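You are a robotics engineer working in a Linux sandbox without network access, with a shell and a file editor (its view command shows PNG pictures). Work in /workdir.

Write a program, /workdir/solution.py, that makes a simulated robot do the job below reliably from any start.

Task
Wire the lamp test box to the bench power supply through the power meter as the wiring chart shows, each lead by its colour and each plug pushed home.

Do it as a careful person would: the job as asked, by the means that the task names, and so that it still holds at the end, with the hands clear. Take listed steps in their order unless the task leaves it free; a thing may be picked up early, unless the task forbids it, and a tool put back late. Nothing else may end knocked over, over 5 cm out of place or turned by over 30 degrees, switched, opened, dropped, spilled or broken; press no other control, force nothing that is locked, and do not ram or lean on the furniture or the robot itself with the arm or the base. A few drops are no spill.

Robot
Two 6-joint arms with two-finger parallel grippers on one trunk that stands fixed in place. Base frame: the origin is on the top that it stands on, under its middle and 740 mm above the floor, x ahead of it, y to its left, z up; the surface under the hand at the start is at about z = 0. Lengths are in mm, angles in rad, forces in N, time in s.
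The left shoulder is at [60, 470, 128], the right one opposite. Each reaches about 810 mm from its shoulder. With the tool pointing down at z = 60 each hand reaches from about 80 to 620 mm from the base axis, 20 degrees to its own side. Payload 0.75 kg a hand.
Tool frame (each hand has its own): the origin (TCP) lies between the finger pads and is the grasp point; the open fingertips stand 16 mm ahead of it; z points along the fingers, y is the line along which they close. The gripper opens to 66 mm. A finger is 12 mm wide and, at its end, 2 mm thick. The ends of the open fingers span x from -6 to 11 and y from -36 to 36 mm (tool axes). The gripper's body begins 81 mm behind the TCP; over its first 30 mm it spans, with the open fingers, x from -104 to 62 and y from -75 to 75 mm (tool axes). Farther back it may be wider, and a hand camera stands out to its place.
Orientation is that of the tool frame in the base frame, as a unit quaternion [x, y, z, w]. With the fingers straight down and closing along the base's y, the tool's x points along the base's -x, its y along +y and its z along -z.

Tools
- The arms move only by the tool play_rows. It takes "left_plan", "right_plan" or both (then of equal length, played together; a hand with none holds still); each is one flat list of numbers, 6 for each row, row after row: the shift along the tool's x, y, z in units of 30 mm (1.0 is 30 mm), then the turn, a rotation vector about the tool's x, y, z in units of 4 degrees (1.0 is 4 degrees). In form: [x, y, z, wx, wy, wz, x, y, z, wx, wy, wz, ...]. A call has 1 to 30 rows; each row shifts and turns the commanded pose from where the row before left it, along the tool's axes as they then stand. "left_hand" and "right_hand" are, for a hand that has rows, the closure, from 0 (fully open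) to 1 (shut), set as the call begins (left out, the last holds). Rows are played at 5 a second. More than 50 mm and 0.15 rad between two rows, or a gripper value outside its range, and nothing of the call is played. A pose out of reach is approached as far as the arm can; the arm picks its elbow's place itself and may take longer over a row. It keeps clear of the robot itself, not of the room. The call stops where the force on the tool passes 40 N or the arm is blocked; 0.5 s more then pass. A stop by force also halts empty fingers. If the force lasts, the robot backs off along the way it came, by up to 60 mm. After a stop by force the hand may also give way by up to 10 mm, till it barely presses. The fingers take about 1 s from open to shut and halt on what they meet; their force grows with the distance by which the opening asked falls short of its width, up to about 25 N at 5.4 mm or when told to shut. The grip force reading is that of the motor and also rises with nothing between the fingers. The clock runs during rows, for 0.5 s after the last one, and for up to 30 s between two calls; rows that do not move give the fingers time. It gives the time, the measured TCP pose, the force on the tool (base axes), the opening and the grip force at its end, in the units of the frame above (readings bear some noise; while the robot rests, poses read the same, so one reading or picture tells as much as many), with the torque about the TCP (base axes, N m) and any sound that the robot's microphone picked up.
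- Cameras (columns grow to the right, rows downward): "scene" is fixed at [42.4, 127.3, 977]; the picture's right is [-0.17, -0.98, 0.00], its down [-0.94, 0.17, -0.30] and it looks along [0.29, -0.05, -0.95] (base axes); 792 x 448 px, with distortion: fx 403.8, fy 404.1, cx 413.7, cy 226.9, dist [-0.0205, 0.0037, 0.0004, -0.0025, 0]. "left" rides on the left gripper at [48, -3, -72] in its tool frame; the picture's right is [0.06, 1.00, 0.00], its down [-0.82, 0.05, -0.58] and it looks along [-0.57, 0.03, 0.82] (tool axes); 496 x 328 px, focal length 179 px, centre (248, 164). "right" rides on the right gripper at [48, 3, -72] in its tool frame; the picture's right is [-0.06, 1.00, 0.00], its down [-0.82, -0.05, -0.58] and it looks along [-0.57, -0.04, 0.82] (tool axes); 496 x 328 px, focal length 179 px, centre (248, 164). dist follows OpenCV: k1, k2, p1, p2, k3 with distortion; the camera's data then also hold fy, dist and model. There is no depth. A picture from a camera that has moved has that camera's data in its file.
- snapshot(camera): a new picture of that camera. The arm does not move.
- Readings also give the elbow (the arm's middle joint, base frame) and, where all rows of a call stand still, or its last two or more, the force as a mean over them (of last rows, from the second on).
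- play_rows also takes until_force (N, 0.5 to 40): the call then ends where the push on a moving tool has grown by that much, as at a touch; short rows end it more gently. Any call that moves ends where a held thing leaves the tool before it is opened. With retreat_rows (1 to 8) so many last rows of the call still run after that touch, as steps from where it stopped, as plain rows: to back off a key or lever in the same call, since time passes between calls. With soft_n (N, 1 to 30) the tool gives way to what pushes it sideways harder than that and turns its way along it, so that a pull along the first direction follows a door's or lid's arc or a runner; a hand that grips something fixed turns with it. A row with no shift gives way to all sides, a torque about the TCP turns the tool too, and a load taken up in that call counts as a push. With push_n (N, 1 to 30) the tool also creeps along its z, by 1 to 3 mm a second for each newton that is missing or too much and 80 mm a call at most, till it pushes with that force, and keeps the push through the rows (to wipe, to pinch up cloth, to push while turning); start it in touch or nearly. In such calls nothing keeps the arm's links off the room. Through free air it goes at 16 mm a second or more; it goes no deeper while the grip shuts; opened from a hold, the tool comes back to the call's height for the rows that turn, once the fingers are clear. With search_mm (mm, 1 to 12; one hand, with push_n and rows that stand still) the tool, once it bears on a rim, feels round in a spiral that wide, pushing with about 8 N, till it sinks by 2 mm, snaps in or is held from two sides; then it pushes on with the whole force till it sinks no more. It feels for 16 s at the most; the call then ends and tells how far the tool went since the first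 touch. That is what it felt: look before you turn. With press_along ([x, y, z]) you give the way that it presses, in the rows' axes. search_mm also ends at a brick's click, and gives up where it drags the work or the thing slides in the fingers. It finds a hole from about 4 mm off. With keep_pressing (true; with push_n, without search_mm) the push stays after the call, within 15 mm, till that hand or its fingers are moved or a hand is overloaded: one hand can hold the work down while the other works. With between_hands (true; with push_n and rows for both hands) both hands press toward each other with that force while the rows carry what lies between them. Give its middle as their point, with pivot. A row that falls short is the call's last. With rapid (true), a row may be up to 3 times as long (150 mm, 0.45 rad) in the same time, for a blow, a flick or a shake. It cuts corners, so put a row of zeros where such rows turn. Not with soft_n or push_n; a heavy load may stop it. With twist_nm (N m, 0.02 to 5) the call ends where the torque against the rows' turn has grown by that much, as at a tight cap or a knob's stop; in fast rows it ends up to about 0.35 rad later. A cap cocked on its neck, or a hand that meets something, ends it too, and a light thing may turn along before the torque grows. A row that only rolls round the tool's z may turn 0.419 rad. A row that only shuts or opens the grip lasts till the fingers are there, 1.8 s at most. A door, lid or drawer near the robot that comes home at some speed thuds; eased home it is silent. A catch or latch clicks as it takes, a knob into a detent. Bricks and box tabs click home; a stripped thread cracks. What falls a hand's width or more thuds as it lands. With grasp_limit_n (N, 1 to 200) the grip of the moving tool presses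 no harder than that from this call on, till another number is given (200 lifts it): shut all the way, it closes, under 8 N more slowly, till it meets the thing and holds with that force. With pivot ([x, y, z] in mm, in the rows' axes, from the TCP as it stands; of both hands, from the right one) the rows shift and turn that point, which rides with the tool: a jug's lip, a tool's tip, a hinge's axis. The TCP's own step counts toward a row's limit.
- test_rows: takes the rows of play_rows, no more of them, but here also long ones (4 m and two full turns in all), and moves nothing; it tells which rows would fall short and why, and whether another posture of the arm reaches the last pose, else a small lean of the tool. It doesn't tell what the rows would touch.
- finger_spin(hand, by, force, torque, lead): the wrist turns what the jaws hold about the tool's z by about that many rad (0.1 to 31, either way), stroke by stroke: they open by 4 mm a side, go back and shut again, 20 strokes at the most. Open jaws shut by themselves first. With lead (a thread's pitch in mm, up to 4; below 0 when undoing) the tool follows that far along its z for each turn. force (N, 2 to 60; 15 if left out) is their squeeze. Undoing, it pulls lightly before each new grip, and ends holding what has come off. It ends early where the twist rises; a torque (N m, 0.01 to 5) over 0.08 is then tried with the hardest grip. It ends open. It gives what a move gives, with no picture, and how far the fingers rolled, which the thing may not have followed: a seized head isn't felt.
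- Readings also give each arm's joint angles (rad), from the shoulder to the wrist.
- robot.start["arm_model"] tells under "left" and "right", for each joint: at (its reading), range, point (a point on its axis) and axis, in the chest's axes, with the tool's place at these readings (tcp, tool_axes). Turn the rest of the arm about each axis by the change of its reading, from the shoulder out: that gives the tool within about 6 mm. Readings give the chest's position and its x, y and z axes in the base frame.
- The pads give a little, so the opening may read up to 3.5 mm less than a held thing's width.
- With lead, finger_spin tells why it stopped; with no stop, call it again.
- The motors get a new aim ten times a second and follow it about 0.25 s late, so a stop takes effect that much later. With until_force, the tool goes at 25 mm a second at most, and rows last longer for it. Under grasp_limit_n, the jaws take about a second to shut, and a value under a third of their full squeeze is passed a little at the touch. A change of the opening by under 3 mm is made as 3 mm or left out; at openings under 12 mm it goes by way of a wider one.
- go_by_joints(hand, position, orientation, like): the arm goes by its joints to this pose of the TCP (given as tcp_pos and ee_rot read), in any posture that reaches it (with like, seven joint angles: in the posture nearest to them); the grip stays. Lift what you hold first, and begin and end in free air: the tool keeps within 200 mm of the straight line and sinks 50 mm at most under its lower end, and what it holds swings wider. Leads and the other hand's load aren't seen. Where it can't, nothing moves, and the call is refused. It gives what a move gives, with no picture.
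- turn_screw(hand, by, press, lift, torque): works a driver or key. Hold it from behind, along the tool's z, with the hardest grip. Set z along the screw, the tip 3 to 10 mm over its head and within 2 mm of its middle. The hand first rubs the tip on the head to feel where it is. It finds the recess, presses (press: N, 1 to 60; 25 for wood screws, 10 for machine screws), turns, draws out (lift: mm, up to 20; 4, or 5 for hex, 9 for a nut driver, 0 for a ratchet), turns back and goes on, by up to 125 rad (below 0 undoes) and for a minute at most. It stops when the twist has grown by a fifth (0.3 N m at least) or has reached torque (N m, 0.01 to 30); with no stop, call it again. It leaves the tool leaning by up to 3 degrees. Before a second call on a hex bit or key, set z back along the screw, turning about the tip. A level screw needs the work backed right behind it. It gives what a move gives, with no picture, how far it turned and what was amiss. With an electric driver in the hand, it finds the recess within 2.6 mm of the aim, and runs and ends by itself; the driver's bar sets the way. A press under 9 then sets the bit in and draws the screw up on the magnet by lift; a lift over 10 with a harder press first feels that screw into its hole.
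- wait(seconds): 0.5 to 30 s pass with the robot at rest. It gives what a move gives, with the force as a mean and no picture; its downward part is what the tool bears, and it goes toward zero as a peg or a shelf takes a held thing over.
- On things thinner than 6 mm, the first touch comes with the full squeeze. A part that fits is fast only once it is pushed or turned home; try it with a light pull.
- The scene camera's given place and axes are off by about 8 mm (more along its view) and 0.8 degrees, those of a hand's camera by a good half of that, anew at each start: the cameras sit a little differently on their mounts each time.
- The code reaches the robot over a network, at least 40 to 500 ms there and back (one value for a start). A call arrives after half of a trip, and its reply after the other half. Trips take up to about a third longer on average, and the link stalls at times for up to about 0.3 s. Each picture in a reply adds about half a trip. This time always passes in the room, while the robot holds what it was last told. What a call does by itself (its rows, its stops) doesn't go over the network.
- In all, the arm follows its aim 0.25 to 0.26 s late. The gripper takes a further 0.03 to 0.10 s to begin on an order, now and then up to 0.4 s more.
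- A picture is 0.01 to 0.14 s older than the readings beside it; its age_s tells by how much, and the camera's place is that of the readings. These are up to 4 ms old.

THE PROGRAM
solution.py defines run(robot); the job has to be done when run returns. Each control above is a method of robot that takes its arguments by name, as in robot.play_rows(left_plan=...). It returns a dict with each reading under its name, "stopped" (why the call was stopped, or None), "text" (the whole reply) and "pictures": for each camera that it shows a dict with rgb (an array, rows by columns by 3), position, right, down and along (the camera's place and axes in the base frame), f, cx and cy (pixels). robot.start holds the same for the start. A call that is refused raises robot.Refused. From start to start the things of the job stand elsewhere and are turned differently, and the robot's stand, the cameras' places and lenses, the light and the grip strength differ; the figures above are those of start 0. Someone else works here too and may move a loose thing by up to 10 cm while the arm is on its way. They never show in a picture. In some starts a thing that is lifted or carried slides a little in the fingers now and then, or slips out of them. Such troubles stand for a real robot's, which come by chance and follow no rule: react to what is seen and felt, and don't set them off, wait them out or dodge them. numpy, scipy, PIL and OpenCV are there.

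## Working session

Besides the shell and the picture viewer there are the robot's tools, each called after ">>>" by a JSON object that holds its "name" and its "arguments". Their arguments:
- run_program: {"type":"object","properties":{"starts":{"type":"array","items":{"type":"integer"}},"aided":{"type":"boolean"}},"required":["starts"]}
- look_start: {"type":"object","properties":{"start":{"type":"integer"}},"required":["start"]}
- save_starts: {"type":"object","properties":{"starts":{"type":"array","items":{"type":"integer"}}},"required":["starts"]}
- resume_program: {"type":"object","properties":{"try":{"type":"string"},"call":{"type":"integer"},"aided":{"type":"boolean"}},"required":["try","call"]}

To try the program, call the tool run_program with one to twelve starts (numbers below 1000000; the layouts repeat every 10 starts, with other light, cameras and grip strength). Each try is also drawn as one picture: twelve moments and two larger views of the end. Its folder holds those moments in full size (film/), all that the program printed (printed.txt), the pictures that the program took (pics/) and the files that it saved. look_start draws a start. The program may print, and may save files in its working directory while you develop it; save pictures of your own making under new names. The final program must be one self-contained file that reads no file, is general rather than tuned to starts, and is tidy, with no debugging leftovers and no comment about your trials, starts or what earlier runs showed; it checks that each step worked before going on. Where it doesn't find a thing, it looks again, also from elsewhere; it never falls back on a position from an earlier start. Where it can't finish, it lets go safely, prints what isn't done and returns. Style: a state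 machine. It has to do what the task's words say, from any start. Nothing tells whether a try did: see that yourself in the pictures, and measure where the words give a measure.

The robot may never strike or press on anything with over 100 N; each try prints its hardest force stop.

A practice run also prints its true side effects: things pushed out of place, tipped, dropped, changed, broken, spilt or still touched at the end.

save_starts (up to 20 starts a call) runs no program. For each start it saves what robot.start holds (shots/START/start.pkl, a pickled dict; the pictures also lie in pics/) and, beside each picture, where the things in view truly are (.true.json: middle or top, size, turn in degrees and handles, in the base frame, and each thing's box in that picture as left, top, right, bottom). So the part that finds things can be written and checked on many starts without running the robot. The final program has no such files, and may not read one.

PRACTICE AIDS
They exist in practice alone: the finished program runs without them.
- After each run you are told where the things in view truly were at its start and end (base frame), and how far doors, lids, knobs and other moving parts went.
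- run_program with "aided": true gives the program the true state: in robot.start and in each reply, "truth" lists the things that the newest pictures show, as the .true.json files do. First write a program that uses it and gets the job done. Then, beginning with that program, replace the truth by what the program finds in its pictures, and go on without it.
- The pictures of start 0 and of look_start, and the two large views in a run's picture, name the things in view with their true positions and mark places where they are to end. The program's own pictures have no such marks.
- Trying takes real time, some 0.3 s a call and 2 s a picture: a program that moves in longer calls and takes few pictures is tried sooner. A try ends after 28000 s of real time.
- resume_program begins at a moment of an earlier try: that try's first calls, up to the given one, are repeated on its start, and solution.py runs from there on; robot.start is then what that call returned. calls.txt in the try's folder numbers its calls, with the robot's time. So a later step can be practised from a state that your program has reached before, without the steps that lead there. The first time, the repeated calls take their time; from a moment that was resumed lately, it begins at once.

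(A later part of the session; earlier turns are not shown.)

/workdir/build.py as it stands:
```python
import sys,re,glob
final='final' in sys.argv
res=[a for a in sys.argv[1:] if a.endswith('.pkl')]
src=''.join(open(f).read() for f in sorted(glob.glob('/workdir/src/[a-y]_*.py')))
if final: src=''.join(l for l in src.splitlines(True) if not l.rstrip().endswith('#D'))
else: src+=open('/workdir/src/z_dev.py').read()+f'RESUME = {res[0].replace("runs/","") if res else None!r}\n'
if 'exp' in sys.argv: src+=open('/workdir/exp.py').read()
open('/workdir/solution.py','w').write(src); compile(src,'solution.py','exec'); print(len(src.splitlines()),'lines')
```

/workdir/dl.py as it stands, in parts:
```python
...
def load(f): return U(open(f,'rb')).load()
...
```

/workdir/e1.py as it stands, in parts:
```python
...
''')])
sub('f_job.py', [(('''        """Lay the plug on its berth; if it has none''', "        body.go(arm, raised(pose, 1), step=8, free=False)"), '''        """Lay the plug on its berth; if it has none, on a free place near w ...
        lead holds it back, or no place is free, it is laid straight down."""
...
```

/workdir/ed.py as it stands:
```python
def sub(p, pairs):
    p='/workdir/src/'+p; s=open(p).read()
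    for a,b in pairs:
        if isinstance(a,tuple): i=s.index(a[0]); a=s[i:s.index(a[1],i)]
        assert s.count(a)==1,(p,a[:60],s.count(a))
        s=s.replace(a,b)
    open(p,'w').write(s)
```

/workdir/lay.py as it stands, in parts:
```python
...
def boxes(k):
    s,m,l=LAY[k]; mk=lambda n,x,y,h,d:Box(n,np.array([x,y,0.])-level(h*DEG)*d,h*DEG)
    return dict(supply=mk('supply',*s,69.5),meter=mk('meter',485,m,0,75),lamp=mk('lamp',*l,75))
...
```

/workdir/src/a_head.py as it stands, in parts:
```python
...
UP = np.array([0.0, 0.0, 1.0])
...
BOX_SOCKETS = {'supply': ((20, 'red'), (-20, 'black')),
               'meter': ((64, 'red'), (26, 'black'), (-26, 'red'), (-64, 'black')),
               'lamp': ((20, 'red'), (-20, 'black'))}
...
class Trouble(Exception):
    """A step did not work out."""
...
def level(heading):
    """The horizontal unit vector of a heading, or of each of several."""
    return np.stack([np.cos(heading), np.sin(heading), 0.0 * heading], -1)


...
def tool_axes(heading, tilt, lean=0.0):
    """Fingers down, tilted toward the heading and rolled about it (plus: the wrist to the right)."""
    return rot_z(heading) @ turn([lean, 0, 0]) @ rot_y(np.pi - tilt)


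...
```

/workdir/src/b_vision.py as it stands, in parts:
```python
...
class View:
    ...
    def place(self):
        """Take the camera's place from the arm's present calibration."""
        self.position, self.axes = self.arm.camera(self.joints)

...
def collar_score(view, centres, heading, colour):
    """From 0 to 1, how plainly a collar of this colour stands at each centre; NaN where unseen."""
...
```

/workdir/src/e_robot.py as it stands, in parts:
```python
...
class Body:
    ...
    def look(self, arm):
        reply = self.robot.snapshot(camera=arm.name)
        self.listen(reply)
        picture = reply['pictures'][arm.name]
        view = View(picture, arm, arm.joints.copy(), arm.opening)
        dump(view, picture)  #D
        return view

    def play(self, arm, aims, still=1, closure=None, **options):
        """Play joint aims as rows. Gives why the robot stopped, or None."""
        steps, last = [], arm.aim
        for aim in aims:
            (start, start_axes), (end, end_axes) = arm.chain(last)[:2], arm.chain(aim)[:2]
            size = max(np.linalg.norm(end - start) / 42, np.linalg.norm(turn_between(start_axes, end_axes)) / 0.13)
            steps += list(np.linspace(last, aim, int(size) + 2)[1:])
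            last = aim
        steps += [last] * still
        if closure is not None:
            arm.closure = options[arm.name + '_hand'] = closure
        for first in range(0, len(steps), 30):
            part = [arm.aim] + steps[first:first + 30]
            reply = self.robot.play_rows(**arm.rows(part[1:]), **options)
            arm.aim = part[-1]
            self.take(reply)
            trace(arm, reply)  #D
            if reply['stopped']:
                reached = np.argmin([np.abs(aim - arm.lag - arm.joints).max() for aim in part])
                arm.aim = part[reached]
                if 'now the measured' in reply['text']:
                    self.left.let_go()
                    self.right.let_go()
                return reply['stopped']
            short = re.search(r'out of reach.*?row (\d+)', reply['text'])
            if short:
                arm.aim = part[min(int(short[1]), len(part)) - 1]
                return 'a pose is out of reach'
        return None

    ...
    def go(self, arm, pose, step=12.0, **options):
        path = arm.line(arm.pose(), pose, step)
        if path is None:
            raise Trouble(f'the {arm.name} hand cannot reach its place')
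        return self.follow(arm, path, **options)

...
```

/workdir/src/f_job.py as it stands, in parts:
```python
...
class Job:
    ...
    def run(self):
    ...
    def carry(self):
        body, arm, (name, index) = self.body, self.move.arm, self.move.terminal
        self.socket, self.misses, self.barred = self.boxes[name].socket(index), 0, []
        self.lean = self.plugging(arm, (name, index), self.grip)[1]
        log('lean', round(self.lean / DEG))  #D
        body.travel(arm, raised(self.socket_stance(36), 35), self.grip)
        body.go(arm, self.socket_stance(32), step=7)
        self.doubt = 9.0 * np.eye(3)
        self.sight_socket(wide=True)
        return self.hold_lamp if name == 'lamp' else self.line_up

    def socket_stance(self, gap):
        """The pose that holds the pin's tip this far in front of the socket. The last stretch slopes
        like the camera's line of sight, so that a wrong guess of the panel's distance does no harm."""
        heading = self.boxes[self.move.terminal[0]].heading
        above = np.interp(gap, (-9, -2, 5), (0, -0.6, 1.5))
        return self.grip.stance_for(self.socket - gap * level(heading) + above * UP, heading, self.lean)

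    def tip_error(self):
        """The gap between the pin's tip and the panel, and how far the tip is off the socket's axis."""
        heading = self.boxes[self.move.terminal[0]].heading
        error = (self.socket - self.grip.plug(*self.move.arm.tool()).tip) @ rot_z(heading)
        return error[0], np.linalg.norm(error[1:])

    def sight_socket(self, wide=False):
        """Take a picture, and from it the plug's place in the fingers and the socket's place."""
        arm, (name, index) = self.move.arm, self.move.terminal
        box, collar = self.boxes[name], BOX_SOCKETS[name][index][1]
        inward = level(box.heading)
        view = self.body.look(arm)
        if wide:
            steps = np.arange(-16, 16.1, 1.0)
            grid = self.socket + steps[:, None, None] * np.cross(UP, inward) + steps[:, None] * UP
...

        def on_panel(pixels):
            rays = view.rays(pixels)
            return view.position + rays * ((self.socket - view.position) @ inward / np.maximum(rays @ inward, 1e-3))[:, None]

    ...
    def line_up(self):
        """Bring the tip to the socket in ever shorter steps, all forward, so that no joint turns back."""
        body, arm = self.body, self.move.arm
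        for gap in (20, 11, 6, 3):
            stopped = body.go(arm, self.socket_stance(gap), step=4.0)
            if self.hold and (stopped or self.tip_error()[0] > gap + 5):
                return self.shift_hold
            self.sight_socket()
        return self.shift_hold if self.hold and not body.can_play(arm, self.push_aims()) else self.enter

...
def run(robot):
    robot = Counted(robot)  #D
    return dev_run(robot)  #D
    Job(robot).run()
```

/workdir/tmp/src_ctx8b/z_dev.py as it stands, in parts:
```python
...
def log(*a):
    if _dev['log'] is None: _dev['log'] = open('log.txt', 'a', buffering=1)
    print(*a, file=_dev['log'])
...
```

View /workdir/tmp/a.png

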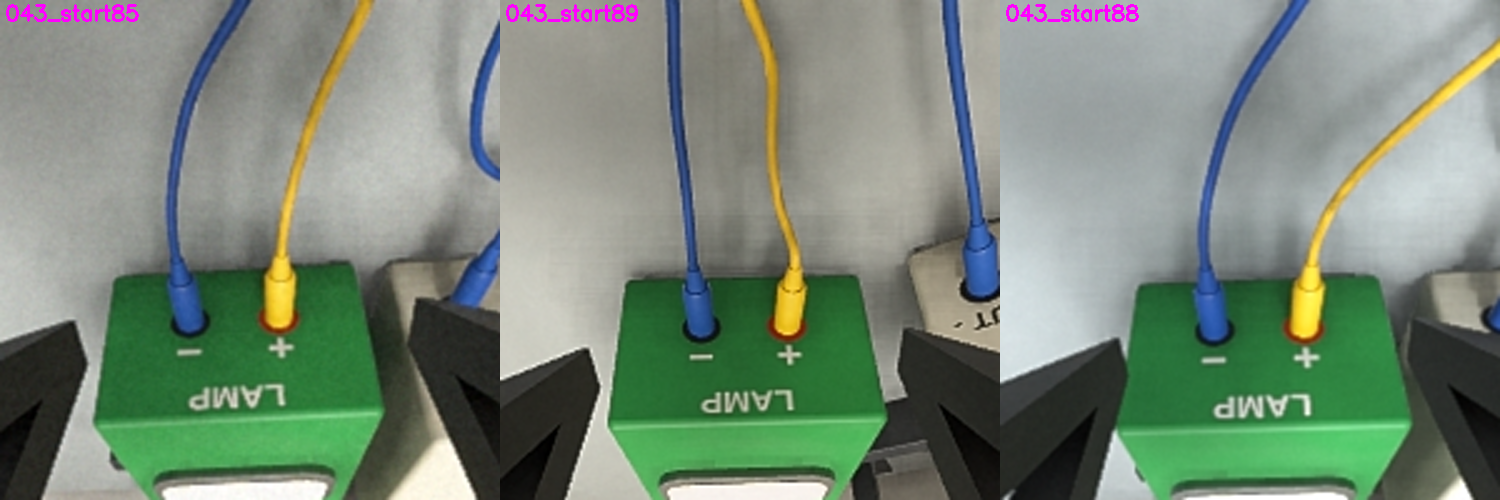

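```bash
cd /workdir && python - <<'E'
import cv2,numpy as np,glob
names='055 060 071 075 086 181 195 202'.split()
ims=[]
for n in names:
    im=cv2.imread(glob.glob(f'runs/043_start88/pics/{n}_*.png')[0]); im=cv2.resize(im,None,fx=.8,fy=.8,interpolation=cv2.INTER_AREA); cv2.putText(im,n,(5,20),0,.7,(255,0,255),2); ims.append(im)
cv2.imwrite('tmp/a.png',np.vstack([np.hstack(ims[i:i+4]) for i in range(0,8,4)]))
E
sed -n '56,72p;150,190p' runs/043_start88/calls.txt | tr '\n' ';' | sed 's/play_rows/p/g;s/snapshot/SNAP/g'
```

```text
56 110.6 s SNAP;57 114.3 s p;58 116.3 s p;59 116.6 s SNAP;60 118.3 s p;61 122.2 s p;62 124.4 s p;63 125.4 s p;64 127.0 s p;65 129.2 s p;66 133.4 s p;67 135.6 s p;68 135.9 s SNAP;69 138.8 s p;70 139.1 s SNAP;71 143.2 s p;72 143.5 s SNAP;150 269.7 s p;151 271.9 s p;152 272.1 s SNAP;153 277.3 s p;154 278.5 s p;155 280.5 s p;156 282.9 s p;157 283.1 s test_rows;158 284.7 s p;159 285.0 s SNAP;160 287.0 s p;161 287.2 s SNAP;162 288.8 s p;163 289.1 s SNAP;164 290.4 s p;165 290.7 s SNAP;166 291.2 s test_rows;167 292.8 s p;168 295.0 s p;169 296.6 s p;170 298.8 s p;171 299.0 s SNAP;172 301.1 s p;173 301.4 s SNAP;174 303.5 s p;175 303.8 s SNAP;176 305.3 s p;177 305.6 s SNAP;178 307.0 s p;179 307.3 s SNAP;180 307.7 s test_rows;181 309.3 s p;182 311.5 s p;183 316.3 s p;184 317.9 s p;185 319.5 s p;186 321.7 s p;187 323.3 s p;188 324.9 s p;189 328.9 s p;190 332.5 s p;
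```

View /workdir/tmp/a.png

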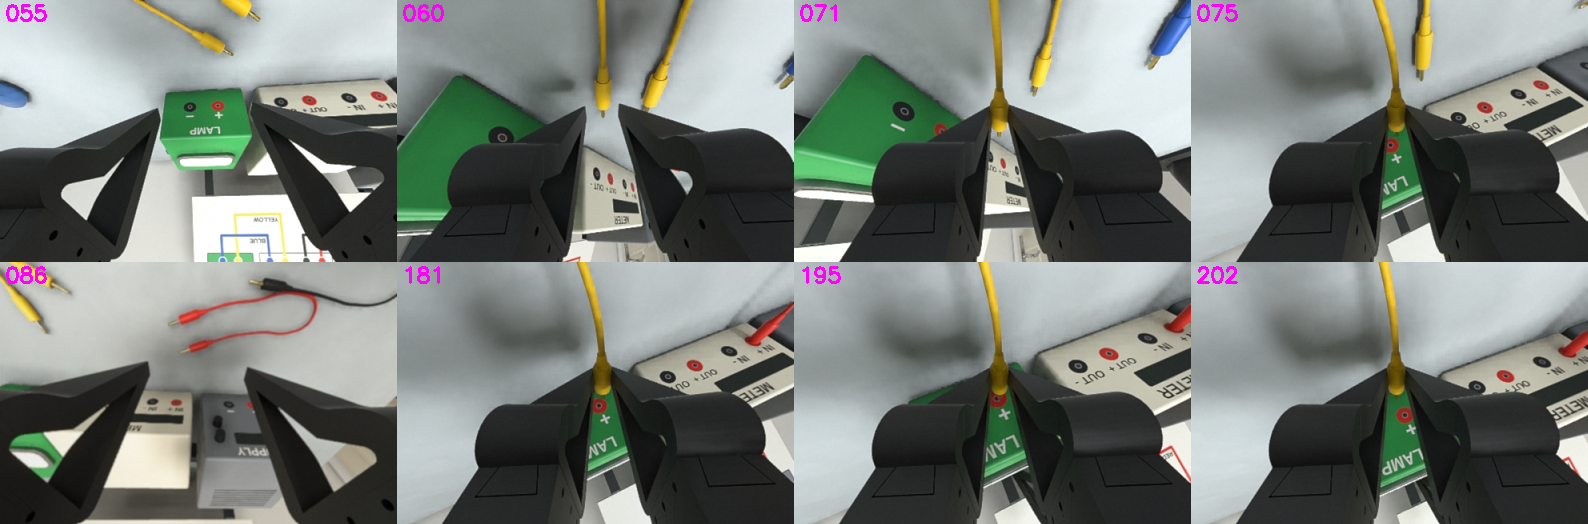

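```bash
cd /workdir && python - <<'E'
from ed import sub
sub('f_job.py',[
("""        self.doubt = 9.0 * np.eye(3)
        self.sight_socket(wide=True)
        return self.hold_lamp if name == 'lamp' else self.line_up
""","""        self.doubt = 9.0 * np.eye(3)
        return self.find_socket

    def find_socket(self):
        \"\"\"Look for the socket between the fingers; in case they hide it, also from a little to either side.\"\"\"
        body, arm, (name, index) = self.body, self.move.arm, self.move.terminal
        heading, pose = self.boxes[name].heading, self.socket_stance(32)
        steps = np.arange(-16, 16.1, 1.0)
        grid = self.socket + steps[:, None, None] * level(heading + np.pi / 2) + steps[:, None] * UP
        for aside in (0, -7, 7):
            if aside:
                body.go(arm, pose + np.r_[aside * tool_axes(*pose[3:])[:, 1], 0, 0, 0], step=7)
            view = body.look(arm)
            scores = np.nan_to_num(collar_score(view, grid, heading, BOX_SOCKETS[name][index][1]))
            scores = cv2.GaussianBlur(scores.astype(np.float32), (0, 0), 1)
            best = np.unravel_index(scores.argmax(), scores.shape)
            log('NOTE wide' if aside else 'wide', aside, round(float(scores.max()), 2), (grid[best] - self.socket).round())  #D
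            if scores[best] > 0.5:
                self.socket = grid[best]
                self.sight_socket(view)
                return self.hold_lamp if name == 'lamp' and not self.hold else self.line_up
        raise Trouble(f'the socket of the {name} is not where it was seen')
"""),
(("    def sight_socket(self, wide=False):","        def on_panel(pixels):"),
'''    def sight_socket(self, view):
        """From a picture, the plug's place in the fingers and the socket's place."""
        arm, box = self.move.arm, self.boxes[self.move.terminal[0]]
        inward = level(box.heading)

'''),
("            self.sight_socket()\n","            self.sight_socket(body.look(arm))\n"),
("""        self.sight_socket(wide=True)
        return self.line_up
""","""        return self.find_socket
"""),
])
E
python build.py; grep -h "^wide" runs/03[68]*/log.txt | awk '{print $2}' | sort -n | head -20 | tr '\n' ' '
```

```text
2276 lines
0.22 0.56 0.76 0.86 0.87 0.87 0.87 0.87 0.88 0.88 0.89 0.91 0.91 0.92 0.92 0.93 0.93 0.93 0.93 0.93 
```

>>> {"name": "run_program", "arguments": {"starts": [88], "aided": true}}

```text
start 88: the program ran to its end; ended at 619 s after 349 calls; force stops 0; side effects: none; picture: runs/044_start88/film.png
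truly, at the start (base frame, mm): red test lead middle [283.0, 332.0, 3.0]; red banana plug middle [290.0, 227.0, 6.0], turned 20.0 degrees; red banana plug middle [328.0, 242.0, 6.0], turned -158.0 degrees; black test lead middle [237.0, 429.0, 3.0]; black banana plug middle [210.0, 330.0, 6.0], turned -17.0 degrees; black banana plug middle [250.0, 327.0, 6.0], turned -5.0 degrees; yellow test lead middle [269.0, -81.0, 3.0]; yellow banana plug middle [306.0, 15.0, 6.0], turned -36.0 degrees; yellow banana plug middle [340.0, -6.0, 6.0], turned -33.0 degrees; blue test lead middle [168.0, -48.0, 3.0]; blue banana plug middle [175.0, 55.0, 6.0], turned 171.0 degrees; blue banana plug middle [214.0, 45.0, 6.0], turned 173.0 degrees; blue workshop t-shirt middle [328.0, -443.0, 44.0], its own corners (two of the hem, then the upper outer ends) [[422.0, -434.0, 4.0], [318.0, -462.0, 2.0], [409.0, -314.0, 12.0], [397.0, -502.0, 1.0]], the middle of its top edge [218.0, -410.0, 4.0], 12% lying open; bench power supply middle [479.0, 320.0, 66.0], turned -90.0 degrees; power meter middle [485.0, 150.0, 51.0], turned -90.0 degrees
truly, at the end (base frame, mm): red test lead middle [306.0, 282.0, 20.0]; red banana plug middle [401.0, 214.0, 36.0], turned 89.0 degrees; red banana plug middle [401.0, 340.0, 36.0], turned -86.0 degrees; black test lead middle [305.0, 239.0, 20.0]; black banana plug middle [401.0, 176.0, 36.0], turned 90.0 degrees; black banana plug middle [401.0, 300.0, 36.0], turned 91.0 degrees; yellow test lead middle [305.0, 63.0, 20.0]; yellow banana plug middle [401.0, 124.0, 36.0], turned 92.0 degrees; yellow banana plug middle [400.0, -1.0, 36.0], turned -92.0 degrees; blue test lead middle [324.0, 34.0, 24.0]; blue banana plug middle [401.0, 86.0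, 36.0], turned -92.0 degrees; blue banana plug middle [399.0, -42.0, 36.0], turned -91.0 degrees; blue workshop t-shirt middle [328.0, -443.0, 44.0], its own corners (two of the hem, then the upper outer ends) [[422.0, -434.0, 4.0], [318.0, -462.0, 2.0], [409.0, -314.0, 12.0], [397.0, -502.0, 1.0]], the middle of its top edge [218.0, -410.0, 4.0], 12% lying open; bench power supply middle [480.0, 320.0, 66.0], turned -90.0 degrees; power meter middle [486.0, 150.0, 51.0], turned -90.0 degrees
all eight plugs are home
```

```bash
cd /workdir && grep -n "wide\|^mount\|^calib2\|TROUBLE\|entered\|NOTE" runs/044_start88/log.txt | cut -c1-200; grep -n -A32 "== find_socket" runs/044_start88/log.txt | grep -v "moved\|   \. " | head -24 | cut -c1-150
```

```text
25:mount right [ 50.4  -2.5 -76.2] 7
55:mount left [ 46.6  -2.5 -73.2] 9
56:calib2 60 [6, 8, 9, 2, 3, 2, 6] 0.21 [ 0.2 -0.5  0.6 -0.6  2.8 -0.6  0.3  0.7  0.5] [ 2.4  0.5 -0.4 -5.4  1.9 -2.2  0.1 -0.   0.6] {'lamp': Box(name='lamp', foot=array([400.10844569, -23.74487869, 
119:wide 0 0.91 [0. 0. 0.]
168:entered -2.6>-11.9 0.6
238:NOTE backs out
251:wide 0 0.83 [0. 0. 0.]
286:entered -3.3>-10.0 1.3
346:wide 0 0.99 [ 0.  0. -1.]
381:entered -3.8>-9.8 1.2
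441:wide 0 0.95 [0. 0. 0.]
476:entered -2.7>-9.9 1.5
539:NOTE backs out
552:wide 0 0.98 [-0. -1.  0.]
587:entered -4.2>-9.3 1.8
647:wide 0 0.97 [-0. -1. -1.]
682:entered -2.4>-10.5 1.5
744:wide 0 0.75 [0. 0. 2.]
793:entered -2.3>-11.4 1.7
862:wide 0 0.97 [0. 0. 0.]
897:entered -3.7>-10.5 0.5
117:== find_socket call 57 t 118.6 real 99
118-      * 58 v024 right
119-wide 0 0.91 [0. 0. 0.]
120-grip (array([  5.8,   0.8, -12.9]), 23.3, 0.4) [6.4]
121-collar [ 0.3 -0.   0. ] q 4.1
122-   tip error [30.9  0.2 -6. ]
123-   true plug [351.0, -1.0, 42.0] 1 mine [341.9  -1.7  41.2] 1.8 socket [399.7  -3.5  36. ]
124-== hold_lamp call 58 t 118.6 real 99
125-hold [519.  -4. 105. -75.  35.   0.]
137-holding [-1.6 -2.5  1.9] [15.87 -5.95 27.46]
138-== line_up call 65 t 132.0 real 111
141-      * 67 v025 right
142-grip (array([  5.9,   0.9, -13. ]), 23.2, 0.6) [6.6]
143-collar [-0.5  0.6  1.1] q 4.1
144-   tip error [22.  -2.  -1.7]
145-   true plug [360.0, 1.0, 38.0] 0 mine [350.7   0.3  38.2] 0.6 socket [399.6  -3.   36.8]
148-      * 69 v026 right
149-collar [-0.  -0.  -0.4] q 4.2
--
249:== find_socket call 107 t 201.5 real 173
250-      * 108 v034 left
251-wide 0 0.83 [0. 0. 0.]
252-grip (array([  6.2,   0.1, -13. ]), 27.4, 0.1) [8.1]
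253-collar [ 2.4 -0.  -1.7] q 15.8
```

```bash
cd /workdir && python - <<'E'
import cv2,numpy as np,glob,json
a=cv2.imread('runs/043_start88/pics/075_right.png'); b=cv2.imread('runs/044_start88/v024.png'); c=cv2.imread('runs/043_start88/pics/181_right.png')
cv2.imwrite('tmp/a.png',np.hstack([cv2.resize(i[90:270,170:330],None,fx=2.5,fy=2.5,interpolation=cv2.INTER_CUBIC) for i in (a,b,c)]))
from dl import *
for n in (75,181): print(json.load(open(f'runs/043_start88/pics/{n:03d}_right.json')))
d=load('runs/044_start88/v024.pkl'); print({k:v for k,v in d['picture'].items() if k!='rgb'})
E
sed -n 108,117p runs/044_start88/log.txt | cut -c1-170
```

```text
{'position': [262.8, -6.8, 99.2], 'right': [0.07, 0.9052, 0.4191], 'down': [0.4924, -0.3968, 0.7746], 'along': [0.8675, 0.1522, -0.4735], 'f': 179.3, 'cx': 248.0, 'cy': 164.0, 'age_s': 0.083}
{'position': [263.1, -5.9, 98.2], 'right': [0.0931, 0.9003, 0.4251], 'down': [0.4765, -0.4152, 0.775], 'along': [0.8742, 0.1304, -0.4676], 'f': 179.3, 'cx': 248.0, 'cy': 164.0, 'age_s': 0.076}
{'position': array([261.4,  -8.2,  97.5]), 'right': array([0.0858, 0.9042, 0.4184]), 'down': array([ 0.486 , -0.4046,  0.7747]), 'along': array([ 0.8697,  0.1368, -0.4742]), 'f': 179.3, 'cx': 248.0, 'cy': 164.0, 'age_s': 0.063}
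           moved [-11 -84 -68  11 159 -20] miss [ 5  9  9  4 -8  0] [-3.4 -0.1 -7.2] q [ 1.05  0.42  1.59 -0.02  0.67  0.08]
      * 55 v023 right
grip (array([  5.9,   0.7, -12.8]), 25.0, -0.2) [7.4]
== carry call 55 t 112.3 real 92
lean 20
      . 56 r [330.8  -7.6  86.8] lead [ 8 -7 -1  6  3  7] F [1.35 1.09 1.06] w 10.6
           moved [  91  -17    9 -406  -21 1456] miss [ -7  -5  -1   7  -1 -11] [ 2.8 -1.2  2.5] q [ 1.14  0.4   1.6  -0.42  0.65  1.52]
      . 57 r [332.9  -6.5  52.8] lead [  8  -4   4  11 -10  -4] F [1.1 1.  2.7] w 10.6
           moved [ -1  63  35 -55 -85  67] miss [ 1 -4 -5 -6 10 11] [ 0.9 -0.   3.4] q [ 1.14  0.46  1.63 -0.48  0.57  1.6 ]
== find_socket call 57 t 118.6 real 99
```

View /workdir/tmp/a.png

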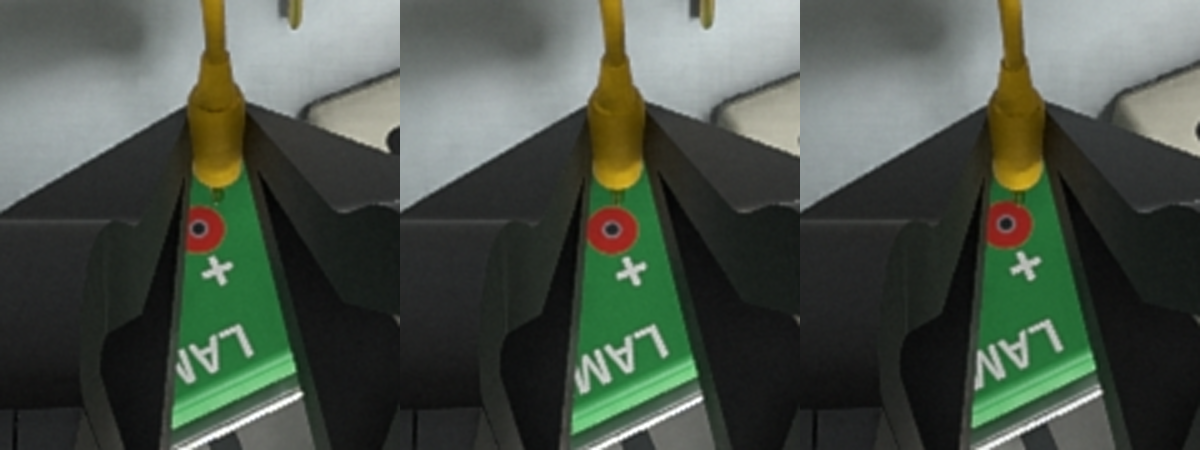

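```bash
cd /workdir && cat > exp.py <<'E'
def experiment(job):
    job.boxes['lamp'].foot = job.boxes['lamp'].foot + [0, 8, 0]
    job.next_lead = lambda: None
    job.run()
E
python build.py runs/044_start88/state0055_carry.pkl exp
```

```text
2280 lines
```

>>> {"name": "resume_program", "arguments": {"try": "044_start88", "call": 55, "aided": true}}

```text
start 88: the program ran to its end; ended at 164 s after 30 calls; force stops 0; side effects: none; picture: runs/045_start88/film.png
truly, at the start (base frame, mm): red test lead middle [283.0, 332.0, 3.0]; red banana plug middle [290.0, 227.0, 6.0], turned 20.0 degrees; red banana plug middle [328.0, 242.0, 6.0], turned -158.0 degrees; black test lead middle [237.0, 429.0, 3.0]; black banana plug middle [210.0, 330.0, 6.0], turned -17.0 degrees; black banana plug middle [250.0, 327.0, 6.0], turned -5.0 degrees; yellow test lead middle [269.0, -81.0, 3.0]; yellow banana plug middle [306.0, 15.0, 6.0], turned -36.0 degrees; yellow banana plug middle [340.0, -6.0, 6.0], turned -33.0 degrees; blue test lead middle [168.0, -48.0, 3.0]; blue banana plug middle [175.0, 55.0, 6.0], turned 171.0 degrees; blue banana plug middle [214.0, 45.0, 6.0], turned 173.0 degrees; blue workshop t-shirt middle [328.0, -443.0, 44.0], its own corners (two of the hem, then the upper outer ends) [[422.0, -434.0, 4.0], [318.0, -462.0, 2.0], [409.0, -314.0, 12.0], [397.0, -502.0, 1.0]], the middle of its top edge [218.0, -410.0, 4.0], 12% lying open; bench power supply middle [479.0, 320.0, 66.0], turned -90.0 degrees; power meter middle [485.0, 150.0, 51.0], turned -90.0 degrees
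truly, at the end (base frame, mm): red test lead middle [283.0, 332.0, 3.0]; red banana plug middle [290.0, 227.0, 6.0], turned 20.0 degrees; red banana plug middle [328.0, 242.0, 6.0], turned -158.0 degrees; black test lead middle [237.0, 429.0, 3.0]; black banana plug middle [210.0, 330.0, 6.0], turned -17.0 degrees; black banana plug middle [250.0, 327.0, 6.0], turned -5.0 degrees; yellow test lead middle [290.0, 2.0, 11.0]; yellow banana plug middle [369.0, 60.0, 6.0], turned 106.0 degrees; yellow banana plug middle [400.0, -2.0, 36.0], turned -90.0 degrees; blue test lead middle [168.0, -48.0, 3.0]; blue banana plug middle [175.0, 55.0, 6.0], turned 171.0 degrees; blue banana plug middle [214.0, 45.0, 6.0], turned -16.0 degrees; lamp test box middle [484.0, -24.0, 48.0], turned -91.0 degrees; power meter middle [485.0, 150.0, 51.0], turned -90.0 degrees; bench power supply middle [479.0, 320.0, 66.0], turned -90.0 degrees; blue workshop t-shirt middle [328.0, -443.0, 44.0], its own corners (two of the hem, then the upper outer ends) [[422.0, -434.0, 4.0], [318.0, -462.0, 2.0], [409.0, -314.0, 12.0], [397.0, -502.0, 1.0]], the middle of its top edge [218.0, -410.0, 4.0], 12% lying open
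not done: no plug is home in [('supply', 0), ('supply', 1), ('meter', 0), ('meter', 1), ('meter', 2), ('meter', 3), ('lamp', 1)]
```

```bash
cd /workdir && grep -v "moved\|   \. \|true plug\|   \* " runs/045_start88/log.txt | cut -c1-130
```

```text
== carry call 55 t 0 real 66
no state saved Can't get local object 'experiment.<locals>.<lambda>'
lean 20
== find_socket call 57 t 118.4 real 75
no state saved Can't get local object 'experiment.<locals>.<lambda>'
wide 0 0.26 [-0. -4.  4.]
NOTE wide -7 0.93 [-0. -9.  1.]
grip (array([  5.9,   0.8, -12.9]), 23.4, 0.5) [6.7]
collar [0.3 0.8 0.4] q 4.4
   tip error [33.4 -3.9  5.5]
== hold_lamp call 60 t 120.2 real 79
no state saved Can't get local object 'experiment.<locals>.<lambda>'
hold [519.   4. 105. -75.  35.   0.]
holding [-1.4 -1.4  1.7] [-1.17  7.79 26.  ]
== line_up call 67 t 133.9 real 96
no state saved Can't get local object 'experiment.<locals>.<lambda>'
grip (array([  5.9,   0.9, -13. ]), 23.1, 0.6) [6.5]
collar [-0.5 -0.1 -0.4] q 4.3
   tip error [20.8  0.1 -0.2]
collar [0. 0. 0.] q 0.0
   tip error [ 9.6 -0.4 -7.9]
collar [ 0.4  0.2 -1.3] q 3.4
   tip error [ 6.4 -0.2 -2.8]
collar [-1.5 -0.2  0.8] q 3.3
   tip error [ 2.7 -0.9 -1.2]
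== enter call 76 t 141.7 real 112
no state saved Can't get local object 'experiment.<locals>.<lambda>'
entered -3.2>-12.1 0.3
== push_home call 78 t 146.3 real 118
no state saved Can't get local object 'experiment.<locals>.<lambda>'
pushed 15 [19.6 -0.1] snap
== release call 79 t 151.1 real 130
no state saved Can't get local object 'experiment.<locals>.<lambda>'
== <lambda> call 85 t 163.5 real 144
no state saved Can't get local object 'experiment.<locals>.<lambda>'
```

```bash
cd /workdir && cp -r src tmp/src_ctx8c && cp exp_scramble.py exp.py && python build.py exp
```

```text
2305 lines
```

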